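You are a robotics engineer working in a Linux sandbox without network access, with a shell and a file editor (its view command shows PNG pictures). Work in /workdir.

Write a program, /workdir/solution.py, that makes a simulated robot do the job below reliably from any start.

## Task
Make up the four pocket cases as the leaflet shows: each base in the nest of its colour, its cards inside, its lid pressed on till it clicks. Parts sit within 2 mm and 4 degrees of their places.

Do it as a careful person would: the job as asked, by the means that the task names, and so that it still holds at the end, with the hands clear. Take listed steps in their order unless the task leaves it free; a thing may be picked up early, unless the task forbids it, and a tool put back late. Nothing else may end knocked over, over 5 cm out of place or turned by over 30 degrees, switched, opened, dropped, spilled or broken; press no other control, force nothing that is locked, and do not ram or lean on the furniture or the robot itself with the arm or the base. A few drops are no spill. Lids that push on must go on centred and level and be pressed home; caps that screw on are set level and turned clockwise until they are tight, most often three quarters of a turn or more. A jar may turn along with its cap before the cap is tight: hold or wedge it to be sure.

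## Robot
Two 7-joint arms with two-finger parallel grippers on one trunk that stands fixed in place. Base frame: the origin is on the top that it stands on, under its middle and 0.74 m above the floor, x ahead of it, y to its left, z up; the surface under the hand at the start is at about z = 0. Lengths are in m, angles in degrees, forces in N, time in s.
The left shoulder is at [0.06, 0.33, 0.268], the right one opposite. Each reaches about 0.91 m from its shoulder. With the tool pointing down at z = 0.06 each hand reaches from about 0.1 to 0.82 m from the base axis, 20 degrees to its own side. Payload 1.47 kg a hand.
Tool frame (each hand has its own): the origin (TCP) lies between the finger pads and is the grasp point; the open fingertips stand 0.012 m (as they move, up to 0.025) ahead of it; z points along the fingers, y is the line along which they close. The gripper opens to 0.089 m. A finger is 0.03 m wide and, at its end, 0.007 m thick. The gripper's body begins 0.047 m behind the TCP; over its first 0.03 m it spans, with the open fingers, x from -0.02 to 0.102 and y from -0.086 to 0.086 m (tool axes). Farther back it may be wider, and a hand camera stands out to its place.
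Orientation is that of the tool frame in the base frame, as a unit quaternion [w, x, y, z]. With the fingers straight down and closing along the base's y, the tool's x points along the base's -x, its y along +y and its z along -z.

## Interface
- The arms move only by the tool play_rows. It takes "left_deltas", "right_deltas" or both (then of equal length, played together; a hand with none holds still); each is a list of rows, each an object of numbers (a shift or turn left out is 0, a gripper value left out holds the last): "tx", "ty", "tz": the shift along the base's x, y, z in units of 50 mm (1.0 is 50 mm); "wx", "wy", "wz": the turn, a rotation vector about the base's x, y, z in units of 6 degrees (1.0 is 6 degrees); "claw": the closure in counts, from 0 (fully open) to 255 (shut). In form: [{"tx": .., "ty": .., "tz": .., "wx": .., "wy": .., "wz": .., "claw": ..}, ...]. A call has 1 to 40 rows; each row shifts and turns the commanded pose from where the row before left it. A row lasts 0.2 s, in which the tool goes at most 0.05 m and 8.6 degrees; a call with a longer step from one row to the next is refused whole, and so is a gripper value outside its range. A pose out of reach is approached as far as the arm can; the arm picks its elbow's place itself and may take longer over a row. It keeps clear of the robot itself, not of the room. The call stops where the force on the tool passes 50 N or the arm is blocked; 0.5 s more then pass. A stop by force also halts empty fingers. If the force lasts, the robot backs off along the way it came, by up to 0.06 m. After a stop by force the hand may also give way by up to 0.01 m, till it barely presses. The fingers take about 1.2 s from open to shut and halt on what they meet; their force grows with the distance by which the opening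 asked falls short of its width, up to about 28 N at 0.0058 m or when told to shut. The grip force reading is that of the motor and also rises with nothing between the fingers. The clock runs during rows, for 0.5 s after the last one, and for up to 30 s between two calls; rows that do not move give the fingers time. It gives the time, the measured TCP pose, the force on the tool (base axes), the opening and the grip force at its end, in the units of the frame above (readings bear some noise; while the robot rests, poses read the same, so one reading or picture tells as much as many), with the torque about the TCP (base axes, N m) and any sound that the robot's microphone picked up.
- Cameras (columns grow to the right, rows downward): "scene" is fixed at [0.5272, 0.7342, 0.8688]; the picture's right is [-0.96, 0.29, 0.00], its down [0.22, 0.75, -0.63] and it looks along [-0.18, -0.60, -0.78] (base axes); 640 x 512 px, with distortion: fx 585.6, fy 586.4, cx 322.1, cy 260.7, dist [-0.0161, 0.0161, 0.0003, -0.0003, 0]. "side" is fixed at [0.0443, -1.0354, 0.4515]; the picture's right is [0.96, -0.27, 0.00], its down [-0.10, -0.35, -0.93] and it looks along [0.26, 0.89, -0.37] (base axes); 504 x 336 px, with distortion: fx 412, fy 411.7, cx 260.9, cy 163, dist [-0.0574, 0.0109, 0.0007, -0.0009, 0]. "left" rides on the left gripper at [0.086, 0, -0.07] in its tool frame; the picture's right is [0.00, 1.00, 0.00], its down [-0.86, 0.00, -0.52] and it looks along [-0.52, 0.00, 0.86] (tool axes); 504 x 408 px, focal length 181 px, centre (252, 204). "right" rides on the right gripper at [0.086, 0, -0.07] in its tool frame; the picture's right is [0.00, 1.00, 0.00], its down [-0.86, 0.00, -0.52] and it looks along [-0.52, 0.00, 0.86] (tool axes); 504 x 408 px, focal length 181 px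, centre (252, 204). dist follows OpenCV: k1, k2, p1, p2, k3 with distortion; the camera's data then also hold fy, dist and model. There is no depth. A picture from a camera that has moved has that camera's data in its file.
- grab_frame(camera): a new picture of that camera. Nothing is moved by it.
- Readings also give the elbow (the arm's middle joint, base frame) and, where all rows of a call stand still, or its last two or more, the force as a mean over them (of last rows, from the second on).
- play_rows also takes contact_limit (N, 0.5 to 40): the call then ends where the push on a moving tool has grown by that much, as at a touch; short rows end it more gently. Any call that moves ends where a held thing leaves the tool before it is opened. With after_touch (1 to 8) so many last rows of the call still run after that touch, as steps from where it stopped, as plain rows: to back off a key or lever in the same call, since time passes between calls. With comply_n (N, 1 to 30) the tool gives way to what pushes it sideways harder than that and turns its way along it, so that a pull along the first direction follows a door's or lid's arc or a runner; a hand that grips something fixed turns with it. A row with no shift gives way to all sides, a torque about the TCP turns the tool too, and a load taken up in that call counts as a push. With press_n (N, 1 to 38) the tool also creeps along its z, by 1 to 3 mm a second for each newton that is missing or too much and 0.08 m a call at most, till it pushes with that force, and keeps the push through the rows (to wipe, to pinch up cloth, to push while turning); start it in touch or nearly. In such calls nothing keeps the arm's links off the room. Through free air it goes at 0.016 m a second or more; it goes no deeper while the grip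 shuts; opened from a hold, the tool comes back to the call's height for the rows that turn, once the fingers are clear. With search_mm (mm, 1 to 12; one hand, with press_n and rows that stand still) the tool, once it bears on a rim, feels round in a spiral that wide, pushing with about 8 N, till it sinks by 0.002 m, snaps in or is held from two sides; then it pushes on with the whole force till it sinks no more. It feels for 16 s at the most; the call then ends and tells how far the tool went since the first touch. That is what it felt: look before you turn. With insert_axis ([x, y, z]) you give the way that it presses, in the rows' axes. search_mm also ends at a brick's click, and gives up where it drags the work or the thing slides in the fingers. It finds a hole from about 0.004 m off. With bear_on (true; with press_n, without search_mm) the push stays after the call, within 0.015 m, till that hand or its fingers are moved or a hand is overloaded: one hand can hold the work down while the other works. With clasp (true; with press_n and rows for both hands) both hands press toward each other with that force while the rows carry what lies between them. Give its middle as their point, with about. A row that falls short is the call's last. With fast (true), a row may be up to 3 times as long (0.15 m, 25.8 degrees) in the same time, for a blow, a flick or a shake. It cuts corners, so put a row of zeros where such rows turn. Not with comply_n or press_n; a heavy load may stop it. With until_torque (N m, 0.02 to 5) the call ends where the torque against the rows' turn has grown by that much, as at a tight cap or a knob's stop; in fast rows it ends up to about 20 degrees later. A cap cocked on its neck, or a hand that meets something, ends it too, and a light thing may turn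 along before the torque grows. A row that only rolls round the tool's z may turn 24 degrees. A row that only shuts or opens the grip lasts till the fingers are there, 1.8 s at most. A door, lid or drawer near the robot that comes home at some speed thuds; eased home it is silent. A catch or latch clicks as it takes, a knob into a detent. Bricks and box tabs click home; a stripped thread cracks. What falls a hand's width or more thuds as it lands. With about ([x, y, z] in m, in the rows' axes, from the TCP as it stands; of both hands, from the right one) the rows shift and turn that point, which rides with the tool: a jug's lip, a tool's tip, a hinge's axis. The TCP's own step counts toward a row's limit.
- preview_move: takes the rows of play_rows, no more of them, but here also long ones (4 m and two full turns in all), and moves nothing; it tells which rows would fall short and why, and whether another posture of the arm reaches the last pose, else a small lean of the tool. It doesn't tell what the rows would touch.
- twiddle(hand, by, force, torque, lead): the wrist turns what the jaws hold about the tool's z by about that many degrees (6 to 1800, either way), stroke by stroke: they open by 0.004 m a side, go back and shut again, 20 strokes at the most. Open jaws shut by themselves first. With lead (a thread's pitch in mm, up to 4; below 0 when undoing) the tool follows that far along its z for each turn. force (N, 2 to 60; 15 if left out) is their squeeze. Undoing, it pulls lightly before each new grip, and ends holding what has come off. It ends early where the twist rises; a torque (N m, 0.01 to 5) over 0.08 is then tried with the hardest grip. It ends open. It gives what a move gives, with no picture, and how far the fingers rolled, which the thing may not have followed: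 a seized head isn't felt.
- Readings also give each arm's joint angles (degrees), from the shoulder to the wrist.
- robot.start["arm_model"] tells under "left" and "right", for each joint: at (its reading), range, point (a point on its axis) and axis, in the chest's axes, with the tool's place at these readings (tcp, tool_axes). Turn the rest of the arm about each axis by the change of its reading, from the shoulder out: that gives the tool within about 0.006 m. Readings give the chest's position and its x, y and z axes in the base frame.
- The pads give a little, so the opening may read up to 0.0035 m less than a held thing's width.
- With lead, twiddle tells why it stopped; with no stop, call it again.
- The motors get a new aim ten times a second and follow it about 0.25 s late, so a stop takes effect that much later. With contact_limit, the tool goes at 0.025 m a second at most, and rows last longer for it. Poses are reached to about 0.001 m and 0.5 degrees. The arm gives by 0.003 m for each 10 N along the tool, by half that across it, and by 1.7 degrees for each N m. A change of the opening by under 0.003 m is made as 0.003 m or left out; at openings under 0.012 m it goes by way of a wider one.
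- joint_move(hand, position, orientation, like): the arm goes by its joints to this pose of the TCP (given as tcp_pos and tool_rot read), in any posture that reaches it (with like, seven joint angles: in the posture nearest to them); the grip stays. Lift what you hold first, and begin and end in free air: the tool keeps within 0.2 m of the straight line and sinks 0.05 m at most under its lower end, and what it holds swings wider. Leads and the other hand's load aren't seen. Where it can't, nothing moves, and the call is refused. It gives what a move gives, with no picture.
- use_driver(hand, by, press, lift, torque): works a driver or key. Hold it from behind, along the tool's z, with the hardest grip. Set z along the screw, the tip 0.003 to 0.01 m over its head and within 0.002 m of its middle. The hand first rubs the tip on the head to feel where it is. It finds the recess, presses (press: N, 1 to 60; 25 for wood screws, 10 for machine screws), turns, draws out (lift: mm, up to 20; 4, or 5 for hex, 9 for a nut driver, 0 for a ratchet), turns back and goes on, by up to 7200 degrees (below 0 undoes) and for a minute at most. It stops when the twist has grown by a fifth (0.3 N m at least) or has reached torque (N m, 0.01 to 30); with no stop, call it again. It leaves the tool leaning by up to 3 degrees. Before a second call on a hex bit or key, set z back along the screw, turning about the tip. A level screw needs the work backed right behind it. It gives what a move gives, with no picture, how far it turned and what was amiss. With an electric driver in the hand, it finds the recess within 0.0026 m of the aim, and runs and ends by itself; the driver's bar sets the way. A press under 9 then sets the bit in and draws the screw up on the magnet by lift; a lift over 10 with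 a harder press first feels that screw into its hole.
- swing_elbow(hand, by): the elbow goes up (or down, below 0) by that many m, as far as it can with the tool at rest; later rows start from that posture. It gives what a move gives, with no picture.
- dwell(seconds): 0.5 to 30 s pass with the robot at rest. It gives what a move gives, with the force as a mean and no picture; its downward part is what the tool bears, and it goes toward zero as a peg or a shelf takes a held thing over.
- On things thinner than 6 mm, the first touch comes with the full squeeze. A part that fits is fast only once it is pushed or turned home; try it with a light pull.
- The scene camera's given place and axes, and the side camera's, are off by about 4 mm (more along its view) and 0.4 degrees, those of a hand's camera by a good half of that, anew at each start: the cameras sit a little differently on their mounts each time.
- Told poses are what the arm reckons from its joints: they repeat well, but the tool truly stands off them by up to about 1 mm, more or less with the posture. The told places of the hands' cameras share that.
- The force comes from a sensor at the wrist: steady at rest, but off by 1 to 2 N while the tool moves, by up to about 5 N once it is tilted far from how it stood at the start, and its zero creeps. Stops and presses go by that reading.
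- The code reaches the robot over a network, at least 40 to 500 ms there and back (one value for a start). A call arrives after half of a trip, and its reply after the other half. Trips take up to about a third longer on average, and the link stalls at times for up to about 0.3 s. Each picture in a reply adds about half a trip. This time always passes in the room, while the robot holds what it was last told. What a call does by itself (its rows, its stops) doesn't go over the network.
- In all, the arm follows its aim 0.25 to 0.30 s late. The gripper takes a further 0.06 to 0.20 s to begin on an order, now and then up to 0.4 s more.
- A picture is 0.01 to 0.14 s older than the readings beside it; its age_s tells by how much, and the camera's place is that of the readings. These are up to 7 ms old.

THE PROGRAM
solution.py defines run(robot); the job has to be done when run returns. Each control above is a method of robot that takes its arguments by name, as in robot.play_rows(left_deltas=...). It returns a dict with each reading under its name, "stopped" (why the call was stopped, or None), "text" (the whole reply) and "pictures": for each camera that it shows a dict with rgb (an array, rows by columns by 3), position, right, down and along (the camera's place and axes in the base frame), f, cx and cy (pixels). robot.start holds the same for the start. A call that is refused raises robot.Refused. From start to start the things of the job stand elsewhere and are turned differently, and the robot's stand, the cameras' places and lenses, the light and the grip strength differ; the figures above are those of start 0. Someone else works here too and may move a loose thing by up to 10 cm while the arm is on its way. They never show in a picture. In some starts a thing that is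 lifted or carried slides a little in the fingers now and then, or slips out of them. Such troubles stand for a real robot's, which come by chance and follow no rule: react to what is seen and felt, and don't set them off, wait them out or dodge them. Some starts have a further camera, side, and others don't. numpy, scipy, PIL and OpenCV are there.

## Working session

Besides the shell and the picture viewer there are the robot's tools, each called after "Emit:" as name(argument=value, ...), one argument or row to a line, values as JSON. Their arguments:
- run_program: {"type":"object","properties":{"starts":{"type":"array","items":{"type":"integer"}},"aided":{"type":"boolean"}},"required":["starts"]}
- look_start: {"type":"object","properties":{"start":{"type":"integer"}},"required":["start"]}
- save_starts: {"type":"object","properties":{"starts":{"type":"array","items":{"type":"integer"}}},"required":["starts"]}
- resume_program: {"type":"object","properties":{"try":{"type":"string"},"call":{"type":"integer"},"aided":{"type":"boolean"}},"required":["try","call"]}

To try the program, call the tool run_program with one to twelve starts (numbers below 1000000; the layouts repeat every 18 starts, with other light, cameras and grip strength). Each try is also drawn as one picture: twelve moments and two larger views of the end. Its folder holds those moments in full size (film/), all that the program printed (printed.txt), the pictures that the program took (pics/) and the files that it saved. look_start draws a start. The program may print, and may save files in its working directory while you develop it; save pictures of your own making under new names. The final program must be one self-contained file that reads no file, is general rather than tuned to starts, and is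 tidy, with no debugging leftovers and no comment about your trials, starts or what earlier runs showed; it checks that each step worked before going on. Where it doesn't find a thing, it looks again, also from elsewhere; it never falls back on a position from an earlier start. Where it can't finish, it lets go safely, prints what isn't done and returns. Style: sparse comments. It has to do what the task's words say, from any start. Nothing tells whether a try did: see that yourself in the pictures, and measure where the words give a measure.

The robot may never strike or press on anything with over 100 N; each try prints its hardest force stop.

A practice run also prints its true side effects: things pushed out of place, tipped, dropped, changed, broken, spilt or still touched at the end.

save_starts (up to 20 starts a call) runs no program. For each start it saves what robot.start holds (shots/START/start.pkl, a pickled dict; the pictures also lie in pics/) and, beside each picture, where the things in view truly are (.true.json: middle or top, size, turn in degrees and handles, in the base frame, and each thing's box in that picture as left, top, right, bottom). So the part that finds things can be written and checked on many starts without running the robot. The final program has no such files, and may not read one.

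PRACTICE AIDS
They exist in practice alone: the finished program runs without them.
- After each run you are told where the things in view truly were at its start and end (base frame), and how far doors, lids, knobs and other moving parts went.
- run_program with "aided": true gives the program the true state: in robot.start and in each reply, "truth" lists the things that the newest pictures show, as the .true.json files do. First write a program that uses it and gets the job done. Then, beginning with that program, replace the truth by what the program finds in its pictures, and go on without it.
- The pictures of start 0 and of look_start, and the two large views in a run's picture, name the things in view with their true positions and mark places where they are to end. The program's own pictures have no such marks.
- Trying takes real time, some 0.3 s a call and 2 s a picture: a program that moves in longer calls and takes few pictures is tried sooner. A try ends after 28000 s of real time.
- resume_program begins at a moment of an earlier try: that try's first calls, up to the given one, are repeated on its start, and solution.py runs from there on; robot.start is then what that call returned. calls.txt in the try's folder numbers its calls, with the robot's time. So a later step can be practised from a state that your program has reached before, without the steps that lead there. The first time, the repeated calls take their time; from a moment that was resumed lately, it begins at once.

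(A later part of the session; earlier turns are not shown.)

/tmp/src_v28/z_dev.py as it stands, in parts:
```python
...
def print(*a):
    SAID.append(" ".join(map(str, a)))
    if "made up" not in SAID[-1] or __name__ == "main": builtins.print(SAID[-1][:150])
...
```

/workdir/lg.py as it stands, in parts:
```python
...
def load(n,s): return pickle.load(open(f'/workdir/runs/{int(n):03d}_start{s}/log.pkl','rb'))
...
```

Emit:
run_program(
  starts=[88463,167304,732541,731984,528351,153070,159605,5688,9865,250670,916167,257782],
)

```text
start 88463: the program ran to its end; ended at 634 s after 398 calls; force stops 0; side effects: none; picture: runs/037_start88463/film.png
truly, at the start (base frame, m): red pocket case base middle [0.112, -0.009, 0.009], turned -176.0 degrees; white card pack middle [0.45, 0.399, 0.011], turned 75.0 degrees; blue pocket case base middle [0.187, 0.248, 0.009], turned 171.0 degrees; yellow card pack middle [0.319, -0.259, 0.011], turned -103.0 degrees; green pocket case base middle [0.36, 0.229, 0.009], turned 75.0 degrees; pink card pack middle [0.036, -0.204, 0.011], turned 57.0 degrees; black pocket case base middle [0.309, -0.156, 0.009], turned -180.0 degrees; teal card pack middle [0.188, 0.372, 0.011], turned -114.0 degrees; red pocket case lid middle [0.205, -0.367, 0.013], turned 24.0 degrees; blue pocket case lid middle [0.421, 0.537, 0.013], turned -22.0 degrees; green pocket case lid middle [0.234, 0.511, 0.013], turned -173.0 degrees; black pocket case lid middle [0.341, -0.424, 0.013], turned -6.0 degrees; leaflet middle [0.59, 0.071, 0.133], turned -86.0 degrees
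truly, at the end (base frame, m): red pocket case base middle [0.367, 0.102, 0.018], turned -90.0 degrees; white card pack middle [0.367, 0.103, 0.025], turned -90.0 degrees; blue pocket case base middle [0.367, -0.002, 0.018], turned -90.0 degrees; yellow card pack middle [0.367, -0.002, 0.025], turned -90.0 degrees; green pocket case base middle [0.243, 0.101, 0.018], turned 90.0 degrees; pink card pack middle [0.244, 0.101, 0.025], turned -90.0 degrees; black pocket case base middle [0.243, -0.002, 0.018], turned -90.0 degrees; teal card pack middle [0.244, -0.002, 0.025], turned -90.0 degrees; red pocket case lid middle [0.367, 0.102, 0.027], turned 90.0 degrees; blue pocket case lid middle [0.367, -0.002, 0.027], turned -90.0 degrees; green pocket case lid middle [0.243, 0.101, 0.027], turned 90.0 degrees; black pocket case lid middle [0.243, -0.002, 0.027], turned 90.0 degrees
red base: it slipped out of the fingers
red base: the fingers met something
The red case is made up.
The blue case is made up.
The green case is made up.
The black case is made up.

start 167304: the program ran to its end; ended at 463 s after 307 calls; force stops 0; side effects: none; picture: runs/037_start167304/film.png
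truly, at the start (base frame, m): red pocket case base middle [0.556, -0.323, 0.009], turned -89.0 degrees; white card pack middle [0.428, 0.365, 0.011], turned 174.0 degrees; blue pocket case base middle [0.163, 0.165, 0.009], turned 140.0 degrees; yellow card pack middle [0.304, -0.035, 0.011], turned -26.0 degrees; green pocket case base middle [0.29, 0.435, 0.009], turned -166.0 degrees; pink card pack middle [0.124, 0.022, 0.011], turned -53.0 degrees; black pocket case base middle [0.439, -0.083, 0.009], turned -33.0 degrees; teal card pack middle [0.198, 0.473, 0.011], turned 174.0 degrees; red pocket case lid middle [0.104, -0.193, 0.013], turned -172.0 degrees; blue pocket case lid middle [0.423, 0.524, 0.013], turned -64.0 degrees; green pocket case lid middle [0.362, 0.629, 0.013], turned 101.0 degrees; black pocket case lid middle [0.302, -0.179, 0.013], turned 112.0 degrees; leaflet middle [0.64, 0.12, 0.133], turned -92.0 degrees
truly, at the end (base frame, m): red pocket case base middle [0.417, 0.202, 0.018], turned -90.0 degrees; white card pack middle [0.417, 0.201, 0.025], turned -90.0 degrees; blue pocket case base middle [0.417, 0.098, 0.018], turned 90.0 degrees; yellow card pack middle [0.417, 0.098, 0.025], turned -90.0 degrees; green pocket case base middle [0.293, 0.202, 0.018], turned 90.0 degrees; pink card pack middle [0.294, 0.202, 0.025], turned -90.0 degrees; black pocket case base middle [0.293, 0.098, 0.018], turned -90.0 degrees; teal card pack middle [0.294, 0.098, 0.025], turned -90.0 degrees; red pocket case lid middle [0.417, 0.202, 0.027], turned -90.0 degrees; blue pocket case lid middle [0.417, 0.098, 0.027], turned -90.0 degrees; green pocket case lid middle [0.293, 0.202, 0.027], turned 90.0 degrees; black pocket case lid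 middle [0.293, 0.098, 0.027], turned 90.0 degrees
blue base: it has shifted in the fingers
blue lid: it has shifted in the fingers
The red case is made up.
The blue case is made up.
The green case is made up.
The black case is made up.

start 732541: the program ran to its end; ended at 601 s after 443 calls; force stops 0; side effects: none; picture: runs/037_start732541/film.png
truly, at the start (base frame, m): red pocket case base middle [0.472, -0.391, 0.009], turned 121.0 degrees; white card pack middle [0.289, 0.125, 0.011], turned 112.0 degrees; blue pocket case base middle [0.191, -0.186, 0.009], turned 124.0 degrees; yellow card pack middle [0.769, -0.263, 0.011], turned 138.0 degrees; green pocket case base middle [0.327, 0.003, 0.009], turned 149.0 degrees; pink card pack middle [0.371, -0.501, 0.011], turned -134.0 degrees; black pocket case base middle [0.61, -0.333, 0.009], turned 61.0 degrees; teal card pack middle [0.18, 0.023, 0.011], turned -24.0 degrees; red pocket case lid middle [0.516, -0.55, 0.013], turned 163.0 degrees; blue pocket case lid middle [0.163, 0.194, 0.013], turned -1.0 degrees; green pocket case lid middle [0.0, 0.125, 0.013], turned 131.0 degrees; black pocket case lid middle [0.724, -0.466, 0.013], turned 40.0 degrees; leaflet middle [0.616, 0.0, 0.133], turned -41.0 degrees
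truly, at the end (base frame, m): red pocket case base middle [0.436, -0.128, 0.018], turned 135.0 degrees; white card pack middle [0.436, -0.128, 0.025], turned -45.0 degrees; blue pocket case base middle [0.508, -0.202, 0.018], turned 135.0 degrees; yellow card pack middle [0.508, -0.202, 0.025], turned -45.0 degrees; green pocket case base middle [0.347, -0.215, 0.018], turned 135.0 degrees; pink card pack middle [0.348, -0.215, 0.025], turned -45.0 degrees; black pocket case base middle [0.421, -0.289, 0.018], turned 135.0 degrees; teal card pack middle [0.422, -0.289, 0.025], turned -45.0 degrees; red pocket case lid middle [0.436, -0.128, 0.027], turned 135.0 degrees; blue pocket case lid middle [0.508, -0.202, 0.027], turned -45.0 degrees; green pocket case lid middle [0.347, -0.215, 0.027], turned 135.0 degrees; black pocket case lid middle [0.421, -0.289, 0.027], turned 135.0 degrees; leaflet middle [0.616, 0.0, 0.133], turned -41.0 degrees
blue base: the arm didn't get down to it
pink card pack: it slipped out of the fingers
teal card pack: it slipped out of the fingers
white card pack: it slipped out of the fingers
white card pack: it has shifted in the fingers
red lid: it slipped out of the fingers
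The red case is made up.
The blue case is made up.
The green case is made up.
The black case is made up.

start 731984: the program ran to its end; ended at 623 s after 373 calls; force stops 0; side effects: none; picture: runs/037_start731984/film.png
truly, at the start (base frame, m): red pocket case base middle [0.2, -0.324, 0.009], turned -27.0 degrees; white card pack middle [0.459, 0.192, 0.011], turned -53.0 degrees; blue pocket case base middle [0.258, 0.064, 0.009], turned 97.0 degrees; yellow card pack middle [0.48, -0.436, 0.011], turned -22.0 degrees; green pocket case base middle [0.392, 0.071, 0.009], turned 112.0 degrees; pink card pack middle [0.145, -0.463, 0.011], turned -156.0 degrees; black pocket case base middle [0.326, -0.374, 0.009], turned -145.0 degrees; teal card pack middle [0.095, 0.035, 0.011], turned -174.0 degrees; red pocket case lid middle [0.283, -0.54, 0.013], turned 135.0 degrees; blue pocket case lid middle [0.393, 0.34, 0.013], turned -41.0 degrees; green pocket case lid middle [0.225, 0.237, 0.013], turned -18.0 degrees; black pocket case lid middle [0.581, -0.544, 0.013], turned -98.0 degrees; leaflet middle [0.62, -0.136, 0.133], turned -100.0 degrees
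truly, at the end (base frame, m): red pocket case base middle [0.417, -0.098, 0.018], turned -90.0 degrees; white card pack middle [0.418, -0.098, 0.025], turned -90.0 degrees; blue pocket case base middle [0.417, -0.203, 0.018], turned 90.0 degrees; yellow card pack middle [0.418, -0.202, 0.025], turned -90.0 degrees; green pocket case base middle [0.293, -0.098, 0.018], turned 90.0 degrees; pink card pack middle [0.294, -0.097, 0.025], turned -90.0 degrees; black pocket case base middle [0.293, -0.202, 0.018], turned -90.0 degrees; teal card pack middle [0.294, -0.202, 0.025], turned -90.0 degrees; red pocket case lid middle [0.417, -0.098, 0.027], turned -90.0 degrees; blue pocket case lid middle [0.417, -0.203, 0.027], turned -90.0 degrees; green pocket case lid middle [0.293, -0.098, 0.027], turned -90.0 degrees; black pocket case lid middle [0.293, -0.202, 0.027], turned -90.0 degrees
teal card pack: it slipped out of the fingers
blue lid: it slipped out of the fingers
The red case is made up.
The blue case is made up.
The green case is made up.
The black case is made up.

start 528351: the program ran to its end; ended at 619 s after 384 calls; force stops 0; side effects: none; picture: runs/037_start528351/film.png
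truly, at the start (base frame, m): red pocket case base middle [0.096, -0.217, 0.009], turned -78.0 degrees; white card pack middle [0.406, 0.257, 0.011], turned -82.0 degrees; blue pocket case base middle [0.169, 0.087, 0.009], turned -90.0 degrees; yellow card pack middle [0.457, -0.26, 0.011], turned 2.0 degrees; green pocket case base middle [0.411, 0.144, 0.009], turned 29.0 degrees; pink card pack middle [0.252, -0.384, 0.011], turned -178.0 degrees; black pocket case base middle [0.232, -0.245, 0.009], turned -169.0 degrees; teal card pack middle [0.193, 0.24, 0.011], turned -78.0 degrees; red pocket case lid middle [0.174, -0.548, 0.013], turned 104.0 degrees; blue pocket case lid middle [0.443, 0.407, 0.013], turned 26.0 degrees; green pocket case lid middle [0.187, 0.383, 0.013], turned 31.0 degrees; black pocket case lid middle [0.53, -0.462, 0.013], turned 173.0 degrees; leaflet middle [0.646, -0.092, 0.133], turned -87.0 degrees
truly, at the end (base frame, m): red pocket case base middle [0.417, 0.003, 0.018], turned -90.0 degrees; white card pack middle [0.418, 0.003, 0.025], turned -90.0 degrees; blue pocket case base middle [0.418, -0.102, 0.018], turned -90.0 degrees; yellow card pack middle [0.418, -0.102, 0.025], turned -90.0 degrees; green pocket case base middle [0.293, 0.002, 0.018], turned 90.0 degrees; pink card pack middle [0.293, 0.002, 0.025], turned -90.0 degrees; black pocket case base middle [0.294, -0.101, 0.018], turned -90.0 degrees; teal card pack middle [0.294, -0.101, 0.025], turned -90.0 degrees; red pocket case lid middle [0.417, 0.003, 0.027], turned -90.0 degrees; blue pocket case lid middle [0.417, -0.102, 0.028], turned -90.0 degrees; green pocket case lid middle [0.293, 0.002, 0.027], turned -90.0 degrees; black pocket case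 lid middle [0.294, -0.101, 0.027], turned -90.0 degrees
blue base: it has shifted in the fingers
blue lid: it has shifted in the fingers
black lid: it has shifted in the fingers
The red case is made up.
The blue case is made up.
The green case is made up.
The black case is made up.

start 153070: the program ran to its end; ended at 636 s after 381 calls; force stops 0; side effects: none; picture: runs/037_start153070/film.png
truly, at the start (base frame, m): red pocket case base middle [0.108, 0.077, 0.009], turned -98.0 degrees; white card pack middle [0.46, 0.482, 0.011], turned -113.0 degrees; blue pocket case base middle [0.239, 0.306, 0.009], turned 73.0 degrees; yellow card pack middle [0.291, -0.313, 0.011], turned 121.0 degrees; green pocket case base middle [0.429, 0.343, 0.009], turned 8.0 degrees; pink card pack middle [0.292, -0.158, 0.011], turned 161.0 degrees; black pocket case base middle [0.439, -0.096, 0.009], turned -126.0 degrees; teal card pack middle [0.337, 0.446, 0.011], turned -17.0 degrees; red pocket case lid middle [0.154, -0.2, 0.013], turned -148.0 degrees; blue pocket case lid middle [0.436, 0.637, 0.013], turned 36.0 degrees; green pocket case lid middle [0.186, 0.507, 0.013], turned -137.0 degrees; black pocket case lid middle [0.472, -0.316, 0.013], turned 168.0 degrees; leaflet middle [0.638, 0.276, 0.133], turned -93.0 degrees
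truly, at the end (base frame, m): red pocket case base middle [0.417, 0.202, 0.018], turned -90.0 degrees; white card pack middle [0.418, 0.202, 0.025], turned -90.0 degrees; blue pocket case base middle [0.417, 0.098, 0.018], turned 90.0 degrees; yellow card pack middle [0.417, 0.098, 0.025], turned -90.0 degrees; green pocket case base middle [0.293, 0.202, 0.018], turned -90.0 degrees; pink card pack middle [0.294, 0.202, 0.025], turned -90.0 degrees; black pocket case base middle [0.293, 0.098, 0.018], turned -90.0 degrees; teal card pack middle [0.293, 0.098, 0.025], turned -90.0 degrees; red pocket case lid middle [0.417, 0.202, 0.027], turned -90.0 degrees; blue pocket case lid middle [0.417, 0.098, 0.027], turned -90.0 degrees; green pocket case lid middle [0.293, 0.202, 0.027], turned 90.0 degrees; black pocket case lid middle [0.293, 0.098, 0.027], turned -90.0 degrees
green base: it slipped out of the fingers
teal card pack: it slipped out of the fingers
green lid: it slipped out of the fingers
black lid: it slipped out of the fingers
The red case is made up.
The blue case is made up.
The green case is made up.
The black case is made up.

start 159605: the program ran to its end; ended at 509 s after 307 calls; force stops 0; side effects: none; picture: runs/037_start159605/film.png
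truly, at the start (base frame, m): red pocket case base middle [0.225, -0.436, 0.009], turned 179.0 degrees; white card pack middle [0.268, 0.25, 0.011], turned -103.0 degrees; blue pocket case base middle [0.099, -0.181, 0.009], turned 133.0 degrees; yellow card pack middle [0.308, -0.577, 0.011], turned 37.0 degrees; green pocket case base middle [0.385, -0.049, 0.009], turned -136.0 degrees; pink card pack middle [0.103, -0.469, 0.011], turned -134.0 degrees; black pocket case base middle [0.41, -0.475, 0.009], turned -92.0 degrees; teal card pack middle [0.126, 0.031, 0.011], turned 145.0 degrees; red pocket case lid middle [0.24, -0.73, 0.013], turned -16.0 degrees; blue pocket case lid middle [0.422, 0.243, 0.013], turned 19.0 degrees; green pocket case lid middle [0.252, 0.147, 0.013], turned -89.0 degrees; black pocket case lid middle [0.485, -0.581, 0.013], turned 114.0 degrees; leaflet middle [0.627, -0.139, 0.133], turned -97.0 degrees
truly, at the end (base frame, m): red pocket case base middle [0.418, -0.198, 0.018], turned -90.0 degrees; white card pack middle [0.417, -0.198, 0.025], turned -90.0 degrees; blue pocket case base middle [0.417, -0.302, 0.018], turned -90.0 degrees; yellow card pack middle [0.418, -0.302, 0.025], turned -90.0 degrees; green pocket case base middle [0.294, -0.198, 0.018], turned -90.0 degrees; pink card pack middle [0.294, -0.198, 0.025], turned -90.0 degrees; black pocket case base middle [0.293, -0.302, 0.018], turned -90.0 degrees; teal card pack middle [0.293, -0.302, 0.025], turned -90.0 degrees; red pocket case lid middle [0.418, -0.198, 0.027], turned 90.0 degrees; blue pocket case lid middle [0.417, -0.302, 0.027], turned -90.0 degrees; green pocket case lid middle [0.294, -0.198, 0.027], turned -90.0 degrees; black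 pocket case lid middle [0.293, -0.302, 0.027], turned 90.0 degrees; green card pocket middle [0.248, 1.078, 0.025], turned -10.0 degrees
The red case is made up.
The blue case is made up.
The green case is made up.
The black case is made up.

start 5688: the program ran to its end; ended at 499 s after 282 calls; force stops 0; side effects: none; picture: runs/037_start5688/film.png
truly, at the start (base frame, m): red pocket case base middle [0.146, -0.161, 0.009], turned -124.0 degrees; white card pack middle [0.27, 0.457, 0.011], turned 65.0 degrees; blue pocket case base middle [0.086, 0.192, 0.009], turned 13.0 degrees; yellow card pack middle [0.464, -0.26, 0.011], turned -66.0 degrees; green pocket case base middle [0.159, 0.057, 0.009], turned 57.0 degrees; pink card pack middle [0.231, -0.36, 0.011], turned 118.0 degrees; black pocket case base middle [0.319, -0.255, 0.009], turned -104.0 degrees; teal card pack middle [0.346, 0.183, 0.011], turned -12.0 degrees; red pocket case lid middle [0.282, -0.489, 0.013], turned -172.0 degrees; blue pocket case lid middle [0.487, 0.179, 0.013], turned -105.0 degrees; green pocket case lid middle [0.347, 0.342, 0.013], turned -69.0 degrees; black pocket case lid middle [0.513, -0.466, 0.013], turned 13.0 degrees; leaflet middle [0.658, -0.081, 0.133], turned -89.0 degrees
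truly, at the end (base frame, m): red pocket case base middle [0.417, 0.003, 0.018], turned -90.0 degrees; white card pack middle [0.418, 0.002, 0.025], turned -90.0 degrees; blue pocket case base middle [0.418, -0.102, 0.018], turned -90.0 degrees; yellow card pack middle [0.417, -0.102, 0.025], turned -90.0 degrees; green pocket case base middle [0.293, 0.002, 0.018], turned 90.0 degrees; pink card pack middle [0.294, 0.001, 0.025], turned -90.0 degrees; black pocket case base middle [0.294, -0.101, 0.018], turned -90.0 degrees; teal card pack middle [0.293, -0.101, 0.025], turned -90.0 degrees; red pocket case lid middle [0.417, 0.003, 0.027], turned -90.0 degrees; blue pocket case lid middle [0.418, -0.102, 0.027], turned -90.0 degrees; green pocket case lid middle [0.293, 0.002, 0.027], turned -90.0 degrees; black pocket case lid middle [0.294, -0.101, 0.027], turned 90.0 degrees
The red case is made up.
The blue case is made up.
The green case is made up.
The black case is made up.

start 9865: the program ran to its end; ended at 550 s after 289 calls; force stops 0; side effects: none; picture: runs/037_start9865/film.png
truly, at the start (base frame, m): red pocket case base middle [0.27, -0.186, 0.009], turned -88.0 degrees; white card pack middle [0.576, 0.298, 0.011], turned -142.0 degrees; blue pocket case base middle [0.144, 0.209, 0.009], turned -138.0 degrees; yellow card pack middle [0.398, -0.279, 0.011], turned -71.0 degrees; green pocket case base middle [0.437, 0.221, 0.009], turned -171.0 degrees; pink card pack middle [0.131, -0.194, 0.011], turned -146.0 degrees; black pocket case base middle [0.401, -0.13, 0.009], turned -101.0 degrees; teal card pack middle [0.312, 0.256, 0.011], turned -168.0 degrees; red pocket case lid middle [0.202, -0.418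, 0.013], turned 136.0 degrees; blue pocket case lid middle [0.403, 0.417, 0.013], turned -161.0 degrees; green pocket case lid middle [0.132, 0.458, 0.013], turned 36.0 degrees; black pocket case lid middle [0.405, -0.444, 0.013], turned -43.0 degrees; leaflet middle [0.633, -0.04, 0.133], turned -86.0 degrees
truly, at the end (base frame, m): red pocket case base middle [0.417, 0.102, 0.018], turned -90.0 degrees; white card pack middle [0.417, 0.102, 0.025], turned -90.0 degrees; blue pocket case base middle [0.418, -0.002, 0.018], turned -90.0 degrees; yellow card pack middle [0.417, -0.002, 0.025], turned -90.0 degrees; green pocket case base middle [0.293, 0.102, 0.018], turned 90.0 degrees; black pocket case base middle [0.293, -0.001, 0.018], turned -90.0 degrees; red pocket case lid middle [0.417, 0.102, 0.027], turned -90.0 degrees; blue pocket case lid middle [0.418, -0.002, 0.027], turned 90.0 degrees; green pocket case lid middle [0.293, 0.102, 0.027], turned -90.0 degrees; black pocket case lid middle [0.293, -0.001, 0.027], turned 90.0 degrees
The red case is made up.
The blue case is made up.
The green case is made up.
The black case is made up.

start 250670: the program ran to its end; ended at 646 s after 321 calls; force stops 0; side effects: none; picture: runs/037_start250670/film.png
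truly, at the start (base frame, m): red pocket case base middle [0.114, -0.072, 0.009], turned -3.0 degrees; white card pack middle [0.372, 0.347, 0.011], turned -94.0 degrees; blue pocket case base middle [0.215, 0.229, 0.009], turned 88.0 degrees; yellow card pack middle [0.311, -0.297, 0.011], turned -111.0 degrees; green pocket case base middle [0.42, 0.225, 0.009], turned -122.0 degrees; pink card pack middle [0.215, -0.184, 0.011], turned 99.0 degrees; black pocket case base middle [0.407, -0.174, 0.009], turned -36.0 degrees; teal card pack middle [0.268, 0.352, 0.011], turned -159.0 degrees; red pocket case lid middle [0.22, -0.427, 0.013], turned -26.0 degrees; blue pocket case lid middle [0.346, 0.495, 0.013], turned 136.0 degrees; green pocket case lid middle [0.109, 0.448, 0.013], turned 122.0 degrees; black pocket case lid middle [0.374, -0.469, 0.013], turned 103.0 degrees; leaflet middle [0.609, 0.06, 0.133], turned -90.0 degrees
truly, at the end (base frame, m): red pocket case base middle [0.367, 0.102, 0.018], turned -90.0 degrees; white card pack middle [0.367, 0.102, 0.025], turned -90.0 degrees; blue pocket case base middle [0.367, -0.002, 0.018], turned 90.0 degrees; yellow card pack middle [0.367, -0.002, 0.025], turned -90.0 degrees; green pocket case base middle [0.243, 0.102, 0.018], turned -90.0 degrees; pink card pack middle [0.243, 0.102, 0.025], turned -90.0 degrees; black pocket case base middle [0.243, -0.001, 0.018], turned -90.0 degrees; teal card pack middle [0.243, -0.001, 0.025], turned -90.0 degrees; red pocket case lid middle [0.367, 0.102, 0.027], turned 90.0 degrees; blue pocket case lid middle [0.367, -0.002, 0.027], turned 90.0 degrees; green pocket case lid middle [0.243, 0.102, 0.027], turned 90.0 degrees; black pocket case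 lid middle [0.243, -0.001, 0.027], turned -90.0 degrees
yellow card pack: the fingers met something
The red case is made up.
The blue case is made up.
The green case is made up.
The black case is made up.

start 916167: the program ran to its end; ended at 1373 s after 1586 calls; force stops 0; side effects: none; picture: runs/037_start916167/film.png
truly, at the start (base frame, m): red pocket case base middle [0.326, -0.177, 0.009], turned -88.0 degrees; white card pack middle [0.334, 0.583, 0.011], turned 10.0 degrees; blue pocket case base middle [0.274, 0.344, 0.009], turned 23.0 degrees; yellow card pack middle [0.067, -0.204, 0.011], turned 97.0 degrees; green pocket case base middle [0.429, 0.343, 0.009], turned -108.0 degrees; pink card pack middle [0.277, -0.282, 0.011], turned 165.0 degrees; black pocket case base middle [0.432, -0.055, 0.009], turned -80.0 degrees; teal card pack middle [0.176, 0.412, 0.011], turned 10.0 degrees; red pocket case lid middle [0.148, 0.058, 0.013], turned 22.0 degrees; blue pocket case lid middle [0.461, 0.637, 0.013], turned -107.0 degrees; green pocket case lid middle [0.194, 0.656, 0.013], turned 15.0 degrees; black pocket case lid middle [0.458, -0.196, 0.013], turned 118.0 degrees; leaflet middle [0.64, 0.071, 0.133], turned -92.0 degrees
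truly, at the end (base frame, m): red pocket case base middle [0.417, 0.202, 0.018], turned -90.0 degrees; white card pack middle [0.418, 0.202, 0.025], turned -90.0 degrees; blue pocket case base middle [0.417, 0.098, 0.018], turned -90.0 degrees; yellow card pack middle [0.418, 0.098, 0.025], turned -90.0 degrees; green pocket case base middle [0.293, 0.202, 0.018], turned -90.0 degrees; pink card pack middle [0.293, 0.202, 0.025], turned -90.0 degrees; black pocket case base middle [0.293, 0.098, 0.018], turned -90.0 degrees; teal card pack middle [0.173, 0.343, 0.011], turned 12.0 degrees; red pocket case lid middle [0.417, 0.202, 0.027], turned 90.0 degrees; blue pocket case lid middle [0.417, 0.098, 0.028], turned -90.0 degrees; green pocket case lid middle [0.293, 0.202, 0.027], turned -90.0 degrees; black pocket case lid middle [0.458, -0.196, 0.013], turned 118.0 degrees
green base: it has shifted in the fingers
teal card pack: the fingers didn't shut on it
teal card pack: neither hand can take it as it lies
teal card pack: neither hand can take it as it lies
teal card pack: neither hand can take it as it lies
teal card pack: neither hand can take it as it lies
teal card pack: neither hand can take it as it lies
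teal card pack: neither hand can take it as it lies
teal card pack: neither hand can take it as it lies
teal card pack: it is taking too long
pink card pack: it slipped out of the fingers
blue lid: it has shifted in the fingers
teal card pack: there is no way there for the left arm
teal card pack: neither hand can take it as it lies
teal card pack: neither hand can take it as it lies
teal card pack: neither hand can take it as it lies
teal card pack: neither hand can take it as it lies
teal card pack: neither hand can take it as it lies
teal card pack: neither hand can take it as it lies
teal card pack: neither hand can take it as it lies
teal card pack: it is taking too long
The red case is made up.
The blue case is made up.
The green case is made up.
The black case still lacks its card pack, lid.

start 257782: the program ran to its end; ended at 385 s after 252 calls; force stops 0; side effects: none; picture: runs/037_start257782/film.png
truly, at the start (base frame, m): red pocket case base middle [0.286, -0.353, 0.009], turned 103.0 degrees; white card pack middle [0.318, 0.183, 0.011], turned 50.0 degrees; blue pocket case base middle [0.148, -0.002, 0.009], turned -128.0 degrees; yellow card pack middle [0.425, -0.515, 0.011], turned -92.0 degrees; green pocket case base middle [0.43, 0.058, 0.009], turned 156.0 degrees; pink card pack middle [0.252, -0.46, 0.011], turned -85.0 degrees; black pocket case base middle [0.443, -0.342, 0.009], turned -177.0 degrees; teal card pack middle [0.357, 0.304, 0.011], turned -25.0 degrees; red pocket case lid middle [0.334, -0.624, 0.013], turned -164.0 degrees; blue pocket case lid middle [0.59, 0.26, 0.013], turned -125.0 degrees; green pocket case lid middle [0.143, 0.145, 0.013], turned 32.0 degrees; black pocket case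 lid middle [0.455, -0.673, 0.013], turned 7.0 degrees; leaflet middle [0.618, -0.14, 0.133], turned -95.0 degrees
truly, at the end (base frame, m): red pocket case base middle [0.418, -0.097, 0.018], turned 90.0 degrees; white card pack middle [0.417, -0.098, 0.025], turned -90.0 degrees; blue pocket case base middle [0.417, -0.202, 0.018], turned -90.0 degrees; yellow card pack middle [0.418, -0.203, 0.025], turned -90.0 degrees; green pocket case base middle [0.293, -0.098, 0.018], turned 90.0 degrees; pink card pack middle [0.293, -0.098, 0.025], turned -90.0 degrees; black pocket case base middle [0.293, -0.201, 0.018], turned -90.0 degrees; teal card pack middle [0.294, -0.201, 0.025], turned -90.0 degrees; red pocket case lid middle [0.418, -0.097, 0.027], turned -90.0 degrees; blue pocket case lid middle [0.417, -0.202, 0.027], turned -90.0 degrees; green pocket case lid middle [0.293, -0.098, 0.027], turned 90.0 degrees; black pocket case lid middle [0.293, -0.201, 0.027], turned 90.0 degrees
The red case is made up.
The blue case is made up.
The green case is made up.
The black case is made up.
```

View /workdir/runs/037_start916167/film.png

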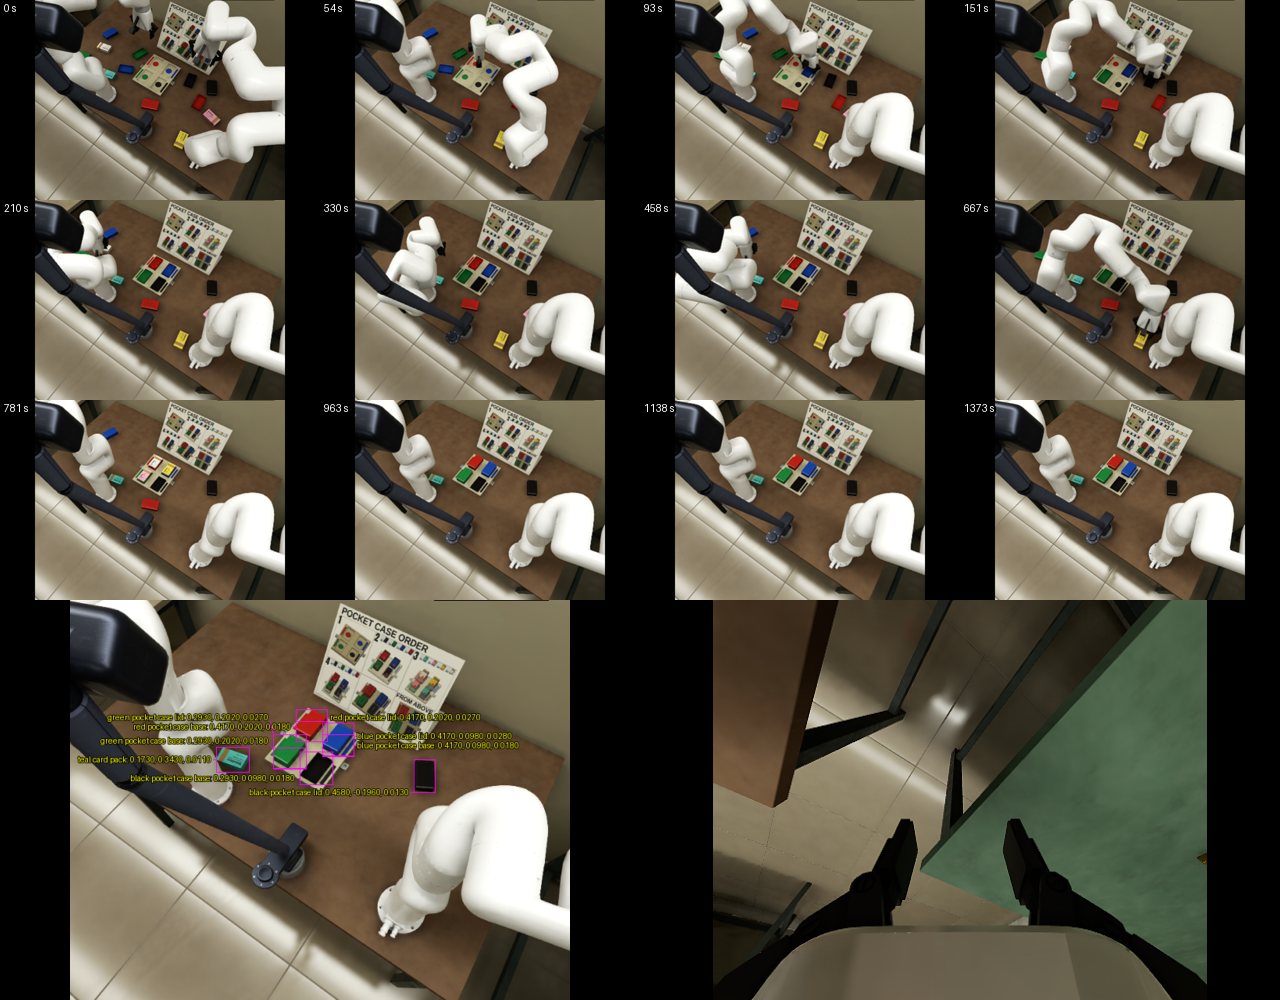

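```bash
cd /workdir && awk '{print $4}' runs/037_start916167/calls.txt | sort | uniq -c; cat mock.py | head -120
```

```text
    118 grab_frame
     25 joint_move
    541 play_rows
    863 preview_move
     39 swing_elbow
"""A rough offline stand-in for the robot, to shake out logic errors."""
from dev import *
WORLDS=pickle.load(open('/workdir/worlds.pkl','rb'))
RGB={RED:(150,18,18),BLUE:(20,45,140),GREEN:(25,100,45),BLACK:(18,18,18),WHITE:(205,205,200),YELLOW:(205,180,40),PINK:(205,130,160),TEAL:(50,165,160)}
def quad(x0,x1,y0,y1,z): return np.array([(x0,y0,z),(x1,y0,z),(x1,y1,z),(x0,y1,z)],float)
def boxfaces(l,w,z0,z1,col,l1=None,w1=None):
    a=quad(-l/2,l/2,-w/2,w/2,z0); b=quad(-(l1 or l)/2,(l1 or l)/2,-(w1 or w)/2,(w1 or w)/2,z1)
    return [(np.array([a[i],a[(i+1)%4],b[(i+1)%4],b[i]]),np.array(col)*(.62+.08*(i%2))) for i in range(4)]+[(b,np.array(col))]
def faces(shape,c,down=False):
    col=np.array(RGB[c],float); l,w,h=shape.size
    if shape is PACK: return boxfaces(l,w,0,h,col)+[(quad(*BAND_X,-w/2,w/2,h),(170,125,60))]+[(quad(-.036,-.01,.009,.016,h),col*.55)]*(not down)
    if shape is LID: return boxfaces(l,w,0,.023,col)[:4]+boxfaces(l,w,.023,h,col*1.3,l-.006,w-.006)[:4]+[(quad(-l/2+.003,l/2-.003,-w/2+.003,w/2-.003,h),col)]
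    inner=[(f[::-1],k*.8) for f,k in boxfaces(l-.0074,w-.0074,.0045,h,col)[:4]]
    rim=boxfaces(l-.0042,w-.0042,h,h,col*1.2,l-.0074,w-.0074)[:4]
    return [(quad(-l/2+.002,l/2-.002,-w/2+.002,w/2-.002,.0045),col*.9)]+inner+boxfaces(l,w,0,.005,col)[:4]+boxfaces(l,w,.005,h,col,l-.0042,w-.0042)[:4]+rim
class Refused(Exception): pass
class Mock:
    Refused=Refused; offline=True
    def __init__(s,n,seed=0):
        w=WORLDS[n%36]; s.w=w; s.rng=np.random.default_rng(seed); s.t=0; s.cost=0; s.hits=0
        s.parts=[dict(name=k,shape=tshape(k),c=CN[k.split()[0]],T=tpose(t),hand=None) for k,t in w['th'].items() if k!='leaflet']
        s.T={h:T.copy() for h,T in w['hands'].items()}; s.op={h:.0888 for h in s.T}; s.mount={h:s.rng.normal(size=6)*slack(2,2,2,.25,.25,.25) for h in s.T}
        s.tw={h:180+(1 if h=='left' else -1)*w['joints'][h][6] for h in s.T}; s.tw={h:s.twist(h,s.T[h],s.tw[h]) for h in s.T}
        s.bench=Bench(w['jig'],w['leaf']); s.hook=None
        s.start=s.reply(); s.start['pictures']={h:s.render(h) for h in s.T}
    def twist(s,h,T,was):
        wr=T[:2,3]+WRIST*T[:2,2]-SHOULDERS[h]; t=heading(T)-np.degrees(np.arctan2(wr[1],wr[0])); return was+wrap(t-was)
    def ok(s,h,T,tw,was):
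        wr=T[:3,3]+WRIST*T[:3,2]-np.r_[SHOULDERS[h],.268]
        o='left' if h=='right' else 'right'
        return np.linalg.norm(wr)<.705 and np.linalg.norm(wr[:2])>.178 and (abs(tw-180)<168 or abs(tw-180)<=abs(was-180)+1) and clearance(transform(T,hand_points(.07)),ROBOT_BOXES)>.003 and np.linalg.norm(T[:2,3]-s.T[o][:2,3])>.17
    def reply(s,**k):
        d=dict(stopped=None,text='',time_s=s.t,pictures={}); d.update(k)
        for h,T in s.T.items():
            d[h+'_tcp_pos']=(T[:3,3]).round(4).tolist(); d[h+'_tool_rot']=np.roll(Rotation.from_matrix((T@HAND_TO_TOOL)[:3,:3]).as_quat(),1).round(3).tolist()
            d[h+'_opening']=s.op[h]; d[h+'_grasp_force']=27*any(p['hand']==h for p in s.parts); d[h+'_joint angles']=[0,0,0,0,0,0,round((s.tw[h]-180)*(1 if h=='left' else -1),1)]; d[h+'_ft_force']=[0,0,0]
        return d
    def step(s,T,r):
        T=T.copy(); T[:3,3]+=np.array([r.get(k,0) for k in('tx','ty','tz')])*.05
        T[:3,:3]=Rotation.from_rotvec(np.array([r.get(k,0) for k in('wx','wy','wz')])*6,degrees=True).as_matrix()@T[:3,:3]; return T
    def preview_move(s,left_deltas=None,right_deltas=None):
        h='left' if left_deltas else 'right'; rows=left_deltas or right_deltas; T=s.T[h]; tw=s.tw[h]; s.cost+=.7
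        assert len(rows)<=40
        for i,r in enumerate(rows):
            T=s.step(T,r); was=tw; tw=s.twist(h,T,tw)
            if not s.ok(h,T,tw,was): return dict(text=f'would fall short row {i}/{len(rows)}')
        return dict(text='every row is in reach')
    def rest(s,p):
        J=s.w['jig']; R=relative(J,p['T']); z=0
        if clearance(transform(p['T'],part_points(p['shape']))*(1,1,0),[Box(J,JIG_SIZE)])<0:
            z=.014
            for x,y in NESTS.values():
                if abs(R[0,3]-x)<.0012 and abs(R[1,3]-y)<.0012 and abs(wrap(heading(R),180))<1.5: z=.01
        for q in s.parts:
            if q is not p and not q['hand'] and clearance(transform(p['T'],part_points(p['shape']))*(1,1,0),[Box(q['T'],q['shape'].size)])<0.0 or (q is not p and apart(q['T'],p['T'])<.01):
                top=q['T'][2,3]+q['shape'].size[2]
                if apart(q['T'],p['T'])<(.001 if p['shape'] is PACK else .0022) and p['shape'] is not BASE: top=.0145 if p['shape'] is PACK else .016
                z=max(z,top)
        return z
    def play_rows(s,left_deltas=None,right_deltas=None,contact_limit=None,**kw):
        if 'search_mm' in kw:
            h='left' if left_deltas else 'right'; p=next(p for p in s.parts if p['hand']==h); T0=s.T[h]
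            for d in sorted(grid(np.arange(-4,4.1,.5),np.arange(-4,4.1,.5),[0])*MM,key=np.linalg.norm):
                T=frame(*d)@T0; p['T']=T@p['rel']; z=s.rest(p)
                if z<p['T'][2,3]-.002: s.T[h]=raised(T,z-p['T'][2,3]); break
            p['T']=s.T[h]@p['rel']; return s.reply()
        h='left' if left_deltas else 'right'; rows=left_deltas or right_deltas; s.cost+=1.2+.05*len(rows); s.t+=.5
        assert 1<=len(rows)<=40
        for r in rows:
            assert np.linalg.norm([r.get(k,0) for k in('tx','ty','tz')])<=1 and np.linalg.norm([r.get(k,0) for k in('wx','wy','wz')])*6<=8.6,r
        for r in rows:
            s.t+=.2
            held=next((p for p in s.parts if p['hand']==h),None)
            if 'claw' in r:
                want=.0888*(1-r['claw']/255)
                if held and want>s.op[h]:
                    if tilt(held['T'])>100 and abs(held['T'][2,0])>.5:
                        held['down']=not held.get('down'); X=held['T'][:3,0]*np.sign(held['T'][2,0]); B=held['T'][:3,3]-X*.049+held['T'][:3,2]*held['shape'].size[2]; d=X[:2]/np.linalg.norm(X[:2])
                        print('MOCK flip',held['name'],'edge z %.4f'%B[2],'tilt %.0f'%tilt(held['T'])); held['T']=frame(*(B[:2]+d*.049),0,heading(held['T'])+180)
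                    z=s.rest(held); 
                    if held['T'][2,3]-z>.003: print('MOCK drop',held['name'])
                    held['hand']=None; held['T']=frame(*held['T'][:2,3],z,heading(held['T'])); held=None
                elif want<s.op[h] and not held:
                    for p in sorted(s.parts,key=lambda p:-p['T'][2,3]):
                        R=relative(s.T[h],p['T'])
                        if not held and abs(R[1,3])<.02 and apart(s.T[h],p['T'])<.065 and s.T[h][2,3]-.025<p['T'][2,3]+p['shape'].size[2] and want<p['shape'].grip<s.op[h] and abs(wrap(heading(s.T[h])-heading(p['T']),180))<25:
                            p['T']=frame(*(p['T'][:3,3]-R[1,3]*s.T[h][:3,1]),heading(p['T'])+wrap(heading(s.T[h])-heading(p['T']),180)); p['hand']=h; p['rel']=relative(s.T[h],p['T']); held=p
                s.op[h]=held['shape'].grip if held else want
            T=s.step(s.T[h],r); tw=s.twist(h,T,s.tw[h])
            if not s.ok(h,T,tw,s.tw[h]): print('MOCK fell short',h,brief(T)); return s.reply(stopped='short')
            s.T[h]=T; s.tw[h]=tw
            if s.hook: 
                o=s.hook(s,h,held)
                if o: return s.reply(stopped=o)
            pts=transform(T,hand_points(s.op[h]))
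            boxes=[Box(p['T'],p['shape'].size if s.op[h]>.005 or p['shape'] is PACK or (p['shape'] is LID)!=bool(p.get('down')) else (.098,.058,.004)) for p in s.parts if p is not held]+s.bench.leaflet+[s.bench.wall,Box(s.w['jig'],JIG_SIZE),Box(frame(),(4,4,0))]
            if clearance(pts,boxes)<-.0005:
                if contact_limit and not held:
                    while clearance(transform(s.T[h],hand_points(s.op[h])),boxes)<0: s.T[h]=raised(s.T[h],.0005)
                    lid=next((p for p in s.parts if p['shape'] is LID and apart(p['T'],T)<.03 and abs(p['T'][2,3]-.016)<.001 and not p.get('snap')),None)
                    if lid and contact_limit>20: lid['snap']=True; return s.reply(stopped='force changed',heard='snap')
                    return s.reply(stopped='force changed')
                s.hits+=1; print('MOCK hand hits',h,brief(T),[i for i,b in enumerate(boxes) if clearance(pts,[b])<0])
            if held:
                held['T']=T@held['rel']; sink=s.rest(held)-held['T'][2,3]
                if sink>.0004:
                    if not contact_limit: s.hits+=1; print('MOCK load hits',held['name'],brief(held['T'])); continue
                    s.T[h]=raised(T,sink); held['T']=s.T[h]@held['rel']
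                    snap=contact_limit>10 and held['shape'] is LID and abs(held['T'][2,3]-.016)<.001
                    held['snap']=held.get('snap') or snap
                    return s.reply(stopped='force changed',**({'heard':'snap'} if snap else {}))
        return s.reply()
    def swing_elbow(s,hand,by): return s.reply()
    def grab_frame(s,camera): s.cost+=2; return dict(pictures={camera:s.render(camera)})
    def render(s,h):
        told=s.T[h]@frame(*CAMERA_PLACE,pitch=-CAMERA_TILT)@frame(yaw=90,roll=180); C=told@from_vector(s.mount[h]); Ci=np.linalg.inv(C); K=3
        im=np.full((408*K,504*K,3),(110,105,85),np.uint8)
        def draw(P,col,cull=True):
            Q=transform(Ci,P)
            if cull and np.cross(Q[1]-Q[0],Q[2]-Q[1])@Q[0]>0: return
```

```bash
cd /workdir && sed -n 120,200p mock.py; cat dev.py | head -40; grep -n "def drag" -A36 src/e_job.py | grep -n "#D"; cat exp.py | head -50
```

```text
            if cull and np.cross(Q[1]-Q[0],Q[2]-Q[1])@Q[0]>0: return
            out=[]
            for a,b in zip(Q,np.roll(Q,-1,0)):
                if a[2]>.01: out.append(a)
                if (a[2]>.01)!=(b[2]>.01): out.append(a+(b-a)*(.01-a[2])/(b[2]-a[2]))
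            if len(out)<3: return
            Q=np.array(out); u=(Q[:,:2]/Q[:,2:]*181+(252,204))*K-.5
            cv2.fillConvexPoly(im,np.round(u*16).astype(np.int32),tuple(float(min(v,255)) for v in col),cv2.LINE_8,4)
        J=s.w['jig']
        draw(transform(J,quad(-.75,.405,-1.,1.,0)),(100,75,57))
        for f,c in boxfaces(.248,.216,0,.014,(170,160,125)): draw(transform(J,f),c)
        a=np.linspace(0,6.283,40)[:-1]
        for c,(x,y) in NESTS.items():
            draw(transform(J,quad(x-.0503,x+.0503,y-.0303,y+.0303,.014)),(150,141,110))
            draw(transform(J,np.c_[x+DOT_RADIUS*np.cos(a),y+DOT_RADIUS*np.sin(a),0*a+.01]),RGB[c]); y=np.sign(y)*STRIPE_Y
            draw(transform(J,quad(x-.04,x+.04,y-.006,y+.006,.014)),RGB[c])
        objs=[(s.w['leaf']@frame(pitch=30),[(np.array([(0,.21,0),(0,-.21,0),(0,-.21,.306),(0,.21,.306)]),(200,200,195))],0)]
        objs+=[(frame(*p),boxfaces(.075,.075,0,.3,(230,230,225)),0) for p in SHOULDERS.values()]+[(frame(),boxfaces(.08,.08,0,.11,(30,30,32)),0)]
        objs+=[(p['T'],faces(p['shape'],p['c'],p.get('down')),(1 if p['T'][2,3]>.012 else 0)+(p['shape'] is LID and p['T'][2,3]>.012)+3*bool(p['hand'])) for p in s.parts]
        for T,F,_ in sorted(objs,key=lambda o:(o[2],-np.linalg.norm(o[0][:3,3]-C[:3,3]))):
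            for f,c in F: draw(transform(T,f),c)
        for sd in(-1,1):
            for f,c in boxfaces(.03,.007,0,.05,(15,15,15)): draw(transform(s.T[h]@frame(0,sd*(s.op[h]/2+.0035),-fingertip(s.op[h])),f),c)
        im=cv2.GaussianBlur(cv2.resize(im,(504,408),interpolation=cv2.INTER_AREA).astype('f4'),(0,0),.6)
        im=np.clip(im+s.rng.normal(size=im.shape)*1.5,0,255).astype('u1')
        return dict(rgb=im,position=told[:3,3],right=told[:3,0],down=told[:3,1],along=told[:3,2],f=181.,cx=252.,cy=204.)
    def verdict(s):
        bad=[]
        for p in s.parts:
            case=p['c'] if p['c'] in NESTS else next(k for k,v in CARDS.items() if v==p['c'])
            R=relative(s.w['jig']@frame(*NESTS[case],p['shape'].seat),p['T'])
            if p.get('down') or np.linalg.norm(R[:3,3])>.002 or abs(wrap(heading(R),360 if p['shape'] is PACK else 180))>4 or (p['shape'] is LID and not p.get('snap')): bad.append(p['name'])
        return bad
if __name__=='__main__':
    import io,contextlib,traceback
    quiet=len(sys.argv)>2
    for n in map(int,sys.argv[1:]):
        m=Mock(n); t=time.time(); buf=io.StringIO()
        with contextlib.redirect_stdout(buf if quiet else sys.stdout):
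            try: run(m)
            except Exception: traceback.print_exc(file=sys.stdout)
        if quiet:
            open(f'/tmp/mock{n}.txt','w').write(buf.getvalue())
            for l in [l for l in buf.getvalue().splitlines() if not l.startswith('[') and 'made up' not in l][:8]: print('   ',l[:170])
        print('layout',n,'bad',m.verdict(),'hits',m.hits,'calls',len(LOG),'est %.0fs'%m.cost,'robot %.0fs'%m.t,'cpu %.0fs'%(time.time()-t),'looks',buf.getvalue().count('lookout'),'relocs',buf.getvalue().count('==')-12,flush=True)
import sys,pickle,glob,json,time,types,os
import numpy as np,cv2
from build import build
_s=build(True)
if not os.path.exists('/workdir/main.py') or open('/workdir/main.py').read()!=_s: open('/workdir/main.py','w').write(_s)
import main
from main import *
from builtins import print
from util import start,truth,q2R
from mont import mont
PAL=np.array([(255,0,255),(60,60,60),(60,80,110),(170,200,200),(0,120,220),(0,0,255),(255,0,0),(0,160,0),(0,0,0),(255,255,255),(0,255,255),(200,150,255),(220,220,0)],np.uint8)
def handpose(d,h):
    T=np.eye(4); T[:3,:3]=q2R(d[h+'_tool_rot']); T[:3,3]=d[h+'_tcp_pos']; return T@HAND_TO_TOOL
def mkview(d,h,p,mount=np.zeros(6),table=None): return View(p,handpose(d,h),d[h+'_opening'],mount,table)
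def canvas(v,k=2,gamma=1): return cv2.resize((255*(v.rgb[:,:,::-1]/255)**gamma).astype('u1'),None,fx=k,fy=k,interpolation=cv2.INTER_CUBIC)
def dots(im,v,X,k=2,col=(0,255,255),r=14):
    for u in v.project(X):
        if abs(u).max()<2000: cv2.circle(im,tuple(np.round((u+.5)*k*16-8).astype(int)),r,col,-1,cv2.LINE_AA,4)
    return im
def drawpart(im,v,T,shape,k=2,col=(0,255,255)): return dots(im,v,transform(T,part_edges(shape,relative(T,v.camera)[:3,3])[:,:3]),k,col)
CN={v:k for k,v in COLOUR_NAMES.items()}
def tpose(t): return frame(t['centre'][0],t['centre'][1],t['foot_top_z'][0],t['yaw']+90)
def tshape(n): return BASE if 'base' in n else LID if 'lid' in n else PACK
def calib(L,ks,verbose=True):
    mount=np.zeros(6); S=[]; J=None
    for k in ks:
        v=mkview(*L[k],mount)
        if J is None: J=find_jig([v])
        f=fit_edges([v],J,jig_edges,slack(5,5,5,1,1,1),(4,3,2,1.5))
        S.append((v.told,relative(v.camera,f.pose),f.information)); J,mount=calibrate(S,J,mount)
        if verbose: print(k,round(f.support,2),J[:2,3].round(4),round(heading(J),2),(mount/slack(1,1,1,1,1,1)).round(2))
    if verbose:
        for t,s,_ in S: print((to_vector(relative(J,t@from_vector(mount)@s))/slack(1,1,1,1,1,1)).round(2))
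    return J,mount
29:402-                say("  dragged", brief(start), brief(end), brief(arm.pose))  #D
import sys
from build import build
open('/workdir/solution.py','w').write(build(True)+'\n'+open(sys.argv[1]).read())
```

```bash
cd /workdir && python3 - <<'E'
import pickle
st=pickle.load(open('runs/036_start485067/log.pkl','rb'))
print(st[0]['arm_model']['left'])
txt=set()
import re,glob,collections
C=collections.Counter()
for f in glob.glob('runs/03[2356]_*/log.pkl'):
    s,L=pickle.load(open(f,'rb'))
    for n,k,o in L:
        if n=='preview_move' and not isinstance(o,str) and 'fall short' in o['text']:
            C[re.sub(r'[\d.]+','N',o['text'])[:330]]+=1
for t,c in C.most_common(12): print(c,t)
E
```

```text
{'at': [-22.7, -13.45, 14.23, 117.17, 3.42, 75.83, 170.27], 'range': [[-175.0, 175.0], [-116.0, 118.0], [-175.0, 175.0], [-3.0, 181.0], [-175.0, 175.0], [-95.0, 178.0], [-175.0, 175.0]], 'point': [[0.06, 0.33, 0.0], [0.06, 0.33, 0.0], [-0.0029, 0.3037, 0.285], [0.0478, 0.3109, 0.2968], [0.3946, 0.3653, 0.2885], [0.3946, 0.3653, 0.2885], [0.4696, 0.3781, 0.1916]], 'axis': [[0.0, 0.0, -1.0], [-0.3859, 0.9225, 0.0], [0.2146, 0.0898, -0.9726], [-0.1535, 0.9865, 0.0572], [-0.9561, -0.1629, 0.2434], [-0.1681, 0.9858, -0.0007], [-0.0015, 0.0005, 1.0]], 'slides': [False, False, False, False, False, False, False], 'tcp': [0.4699, 0.378, 0.0418], 'tool_axes': [[-1.0, 0.0008, -0.0015], [0.0008, 1.0, -0.0005], [0.0015, -0.0005, -1.0]]}
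25 left hand would fall short: row N (row N: the arm would meet the robot's body; short by N m and N degrees; another posture of the arm reaches the last pose)
10 right hand would fall short: row N (row N: the arm would meet the robot's body; short by N m and N degrees; another posture of the arm reaches the last pose)
6 right hand would fall short: row N, N, N, N (row N: the arm would meet the other arm; short by N m and N degrees; another posture of the arm reaches the last pose)
5 left hand would fall short: row N, N, N (row N: the arm would meet the robot's body; short by N m and N degrees; another posture of the arm reaches the last pose)
5 right hand would fall short: row N, N, N (row N: the arm would meet the other arm; short by N m and N degrees; another posture of the arm reaches the last pose)
5 left hand would fall short: row N, N (row N: the arm would meet the robot's body; short by N m and N degrees; another posture of the arm reaches the last pose)
3 right hand would fall short: row N, N, N (row N: the arm would meet the robot's body; short by N m and N degrees; another posture of the arm reaches the last pose)
2 right hand would fall short: row N, N, N, N, N, N, N, N, N, N, N, N, N (row N: the arm would meet the other arm; short by N m and N degrees; another posture of the arm reaches the last pose)
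2 right hand would fall short: row N, N, N, N, N, N (row N: the arm would meet the other arm; short by N m and N degrees; another posture of the arm reaches the last pose)
2 right hand would fall short: row N, N, N, N, N (row N: the arm would meet the other arm; short by N m and N degrees; another posture of the arm reaches the last pose)
2 right hand would fall short: row N, N (row N: the arm would meet the other arm; short by N m and N degrees; another posture of the arm reaches the last pose)
1 right hand would fall short: row N (row N: the arm would meet the other arm; short by N m and N degrees; another posture of the arm reaches the last pose)
```

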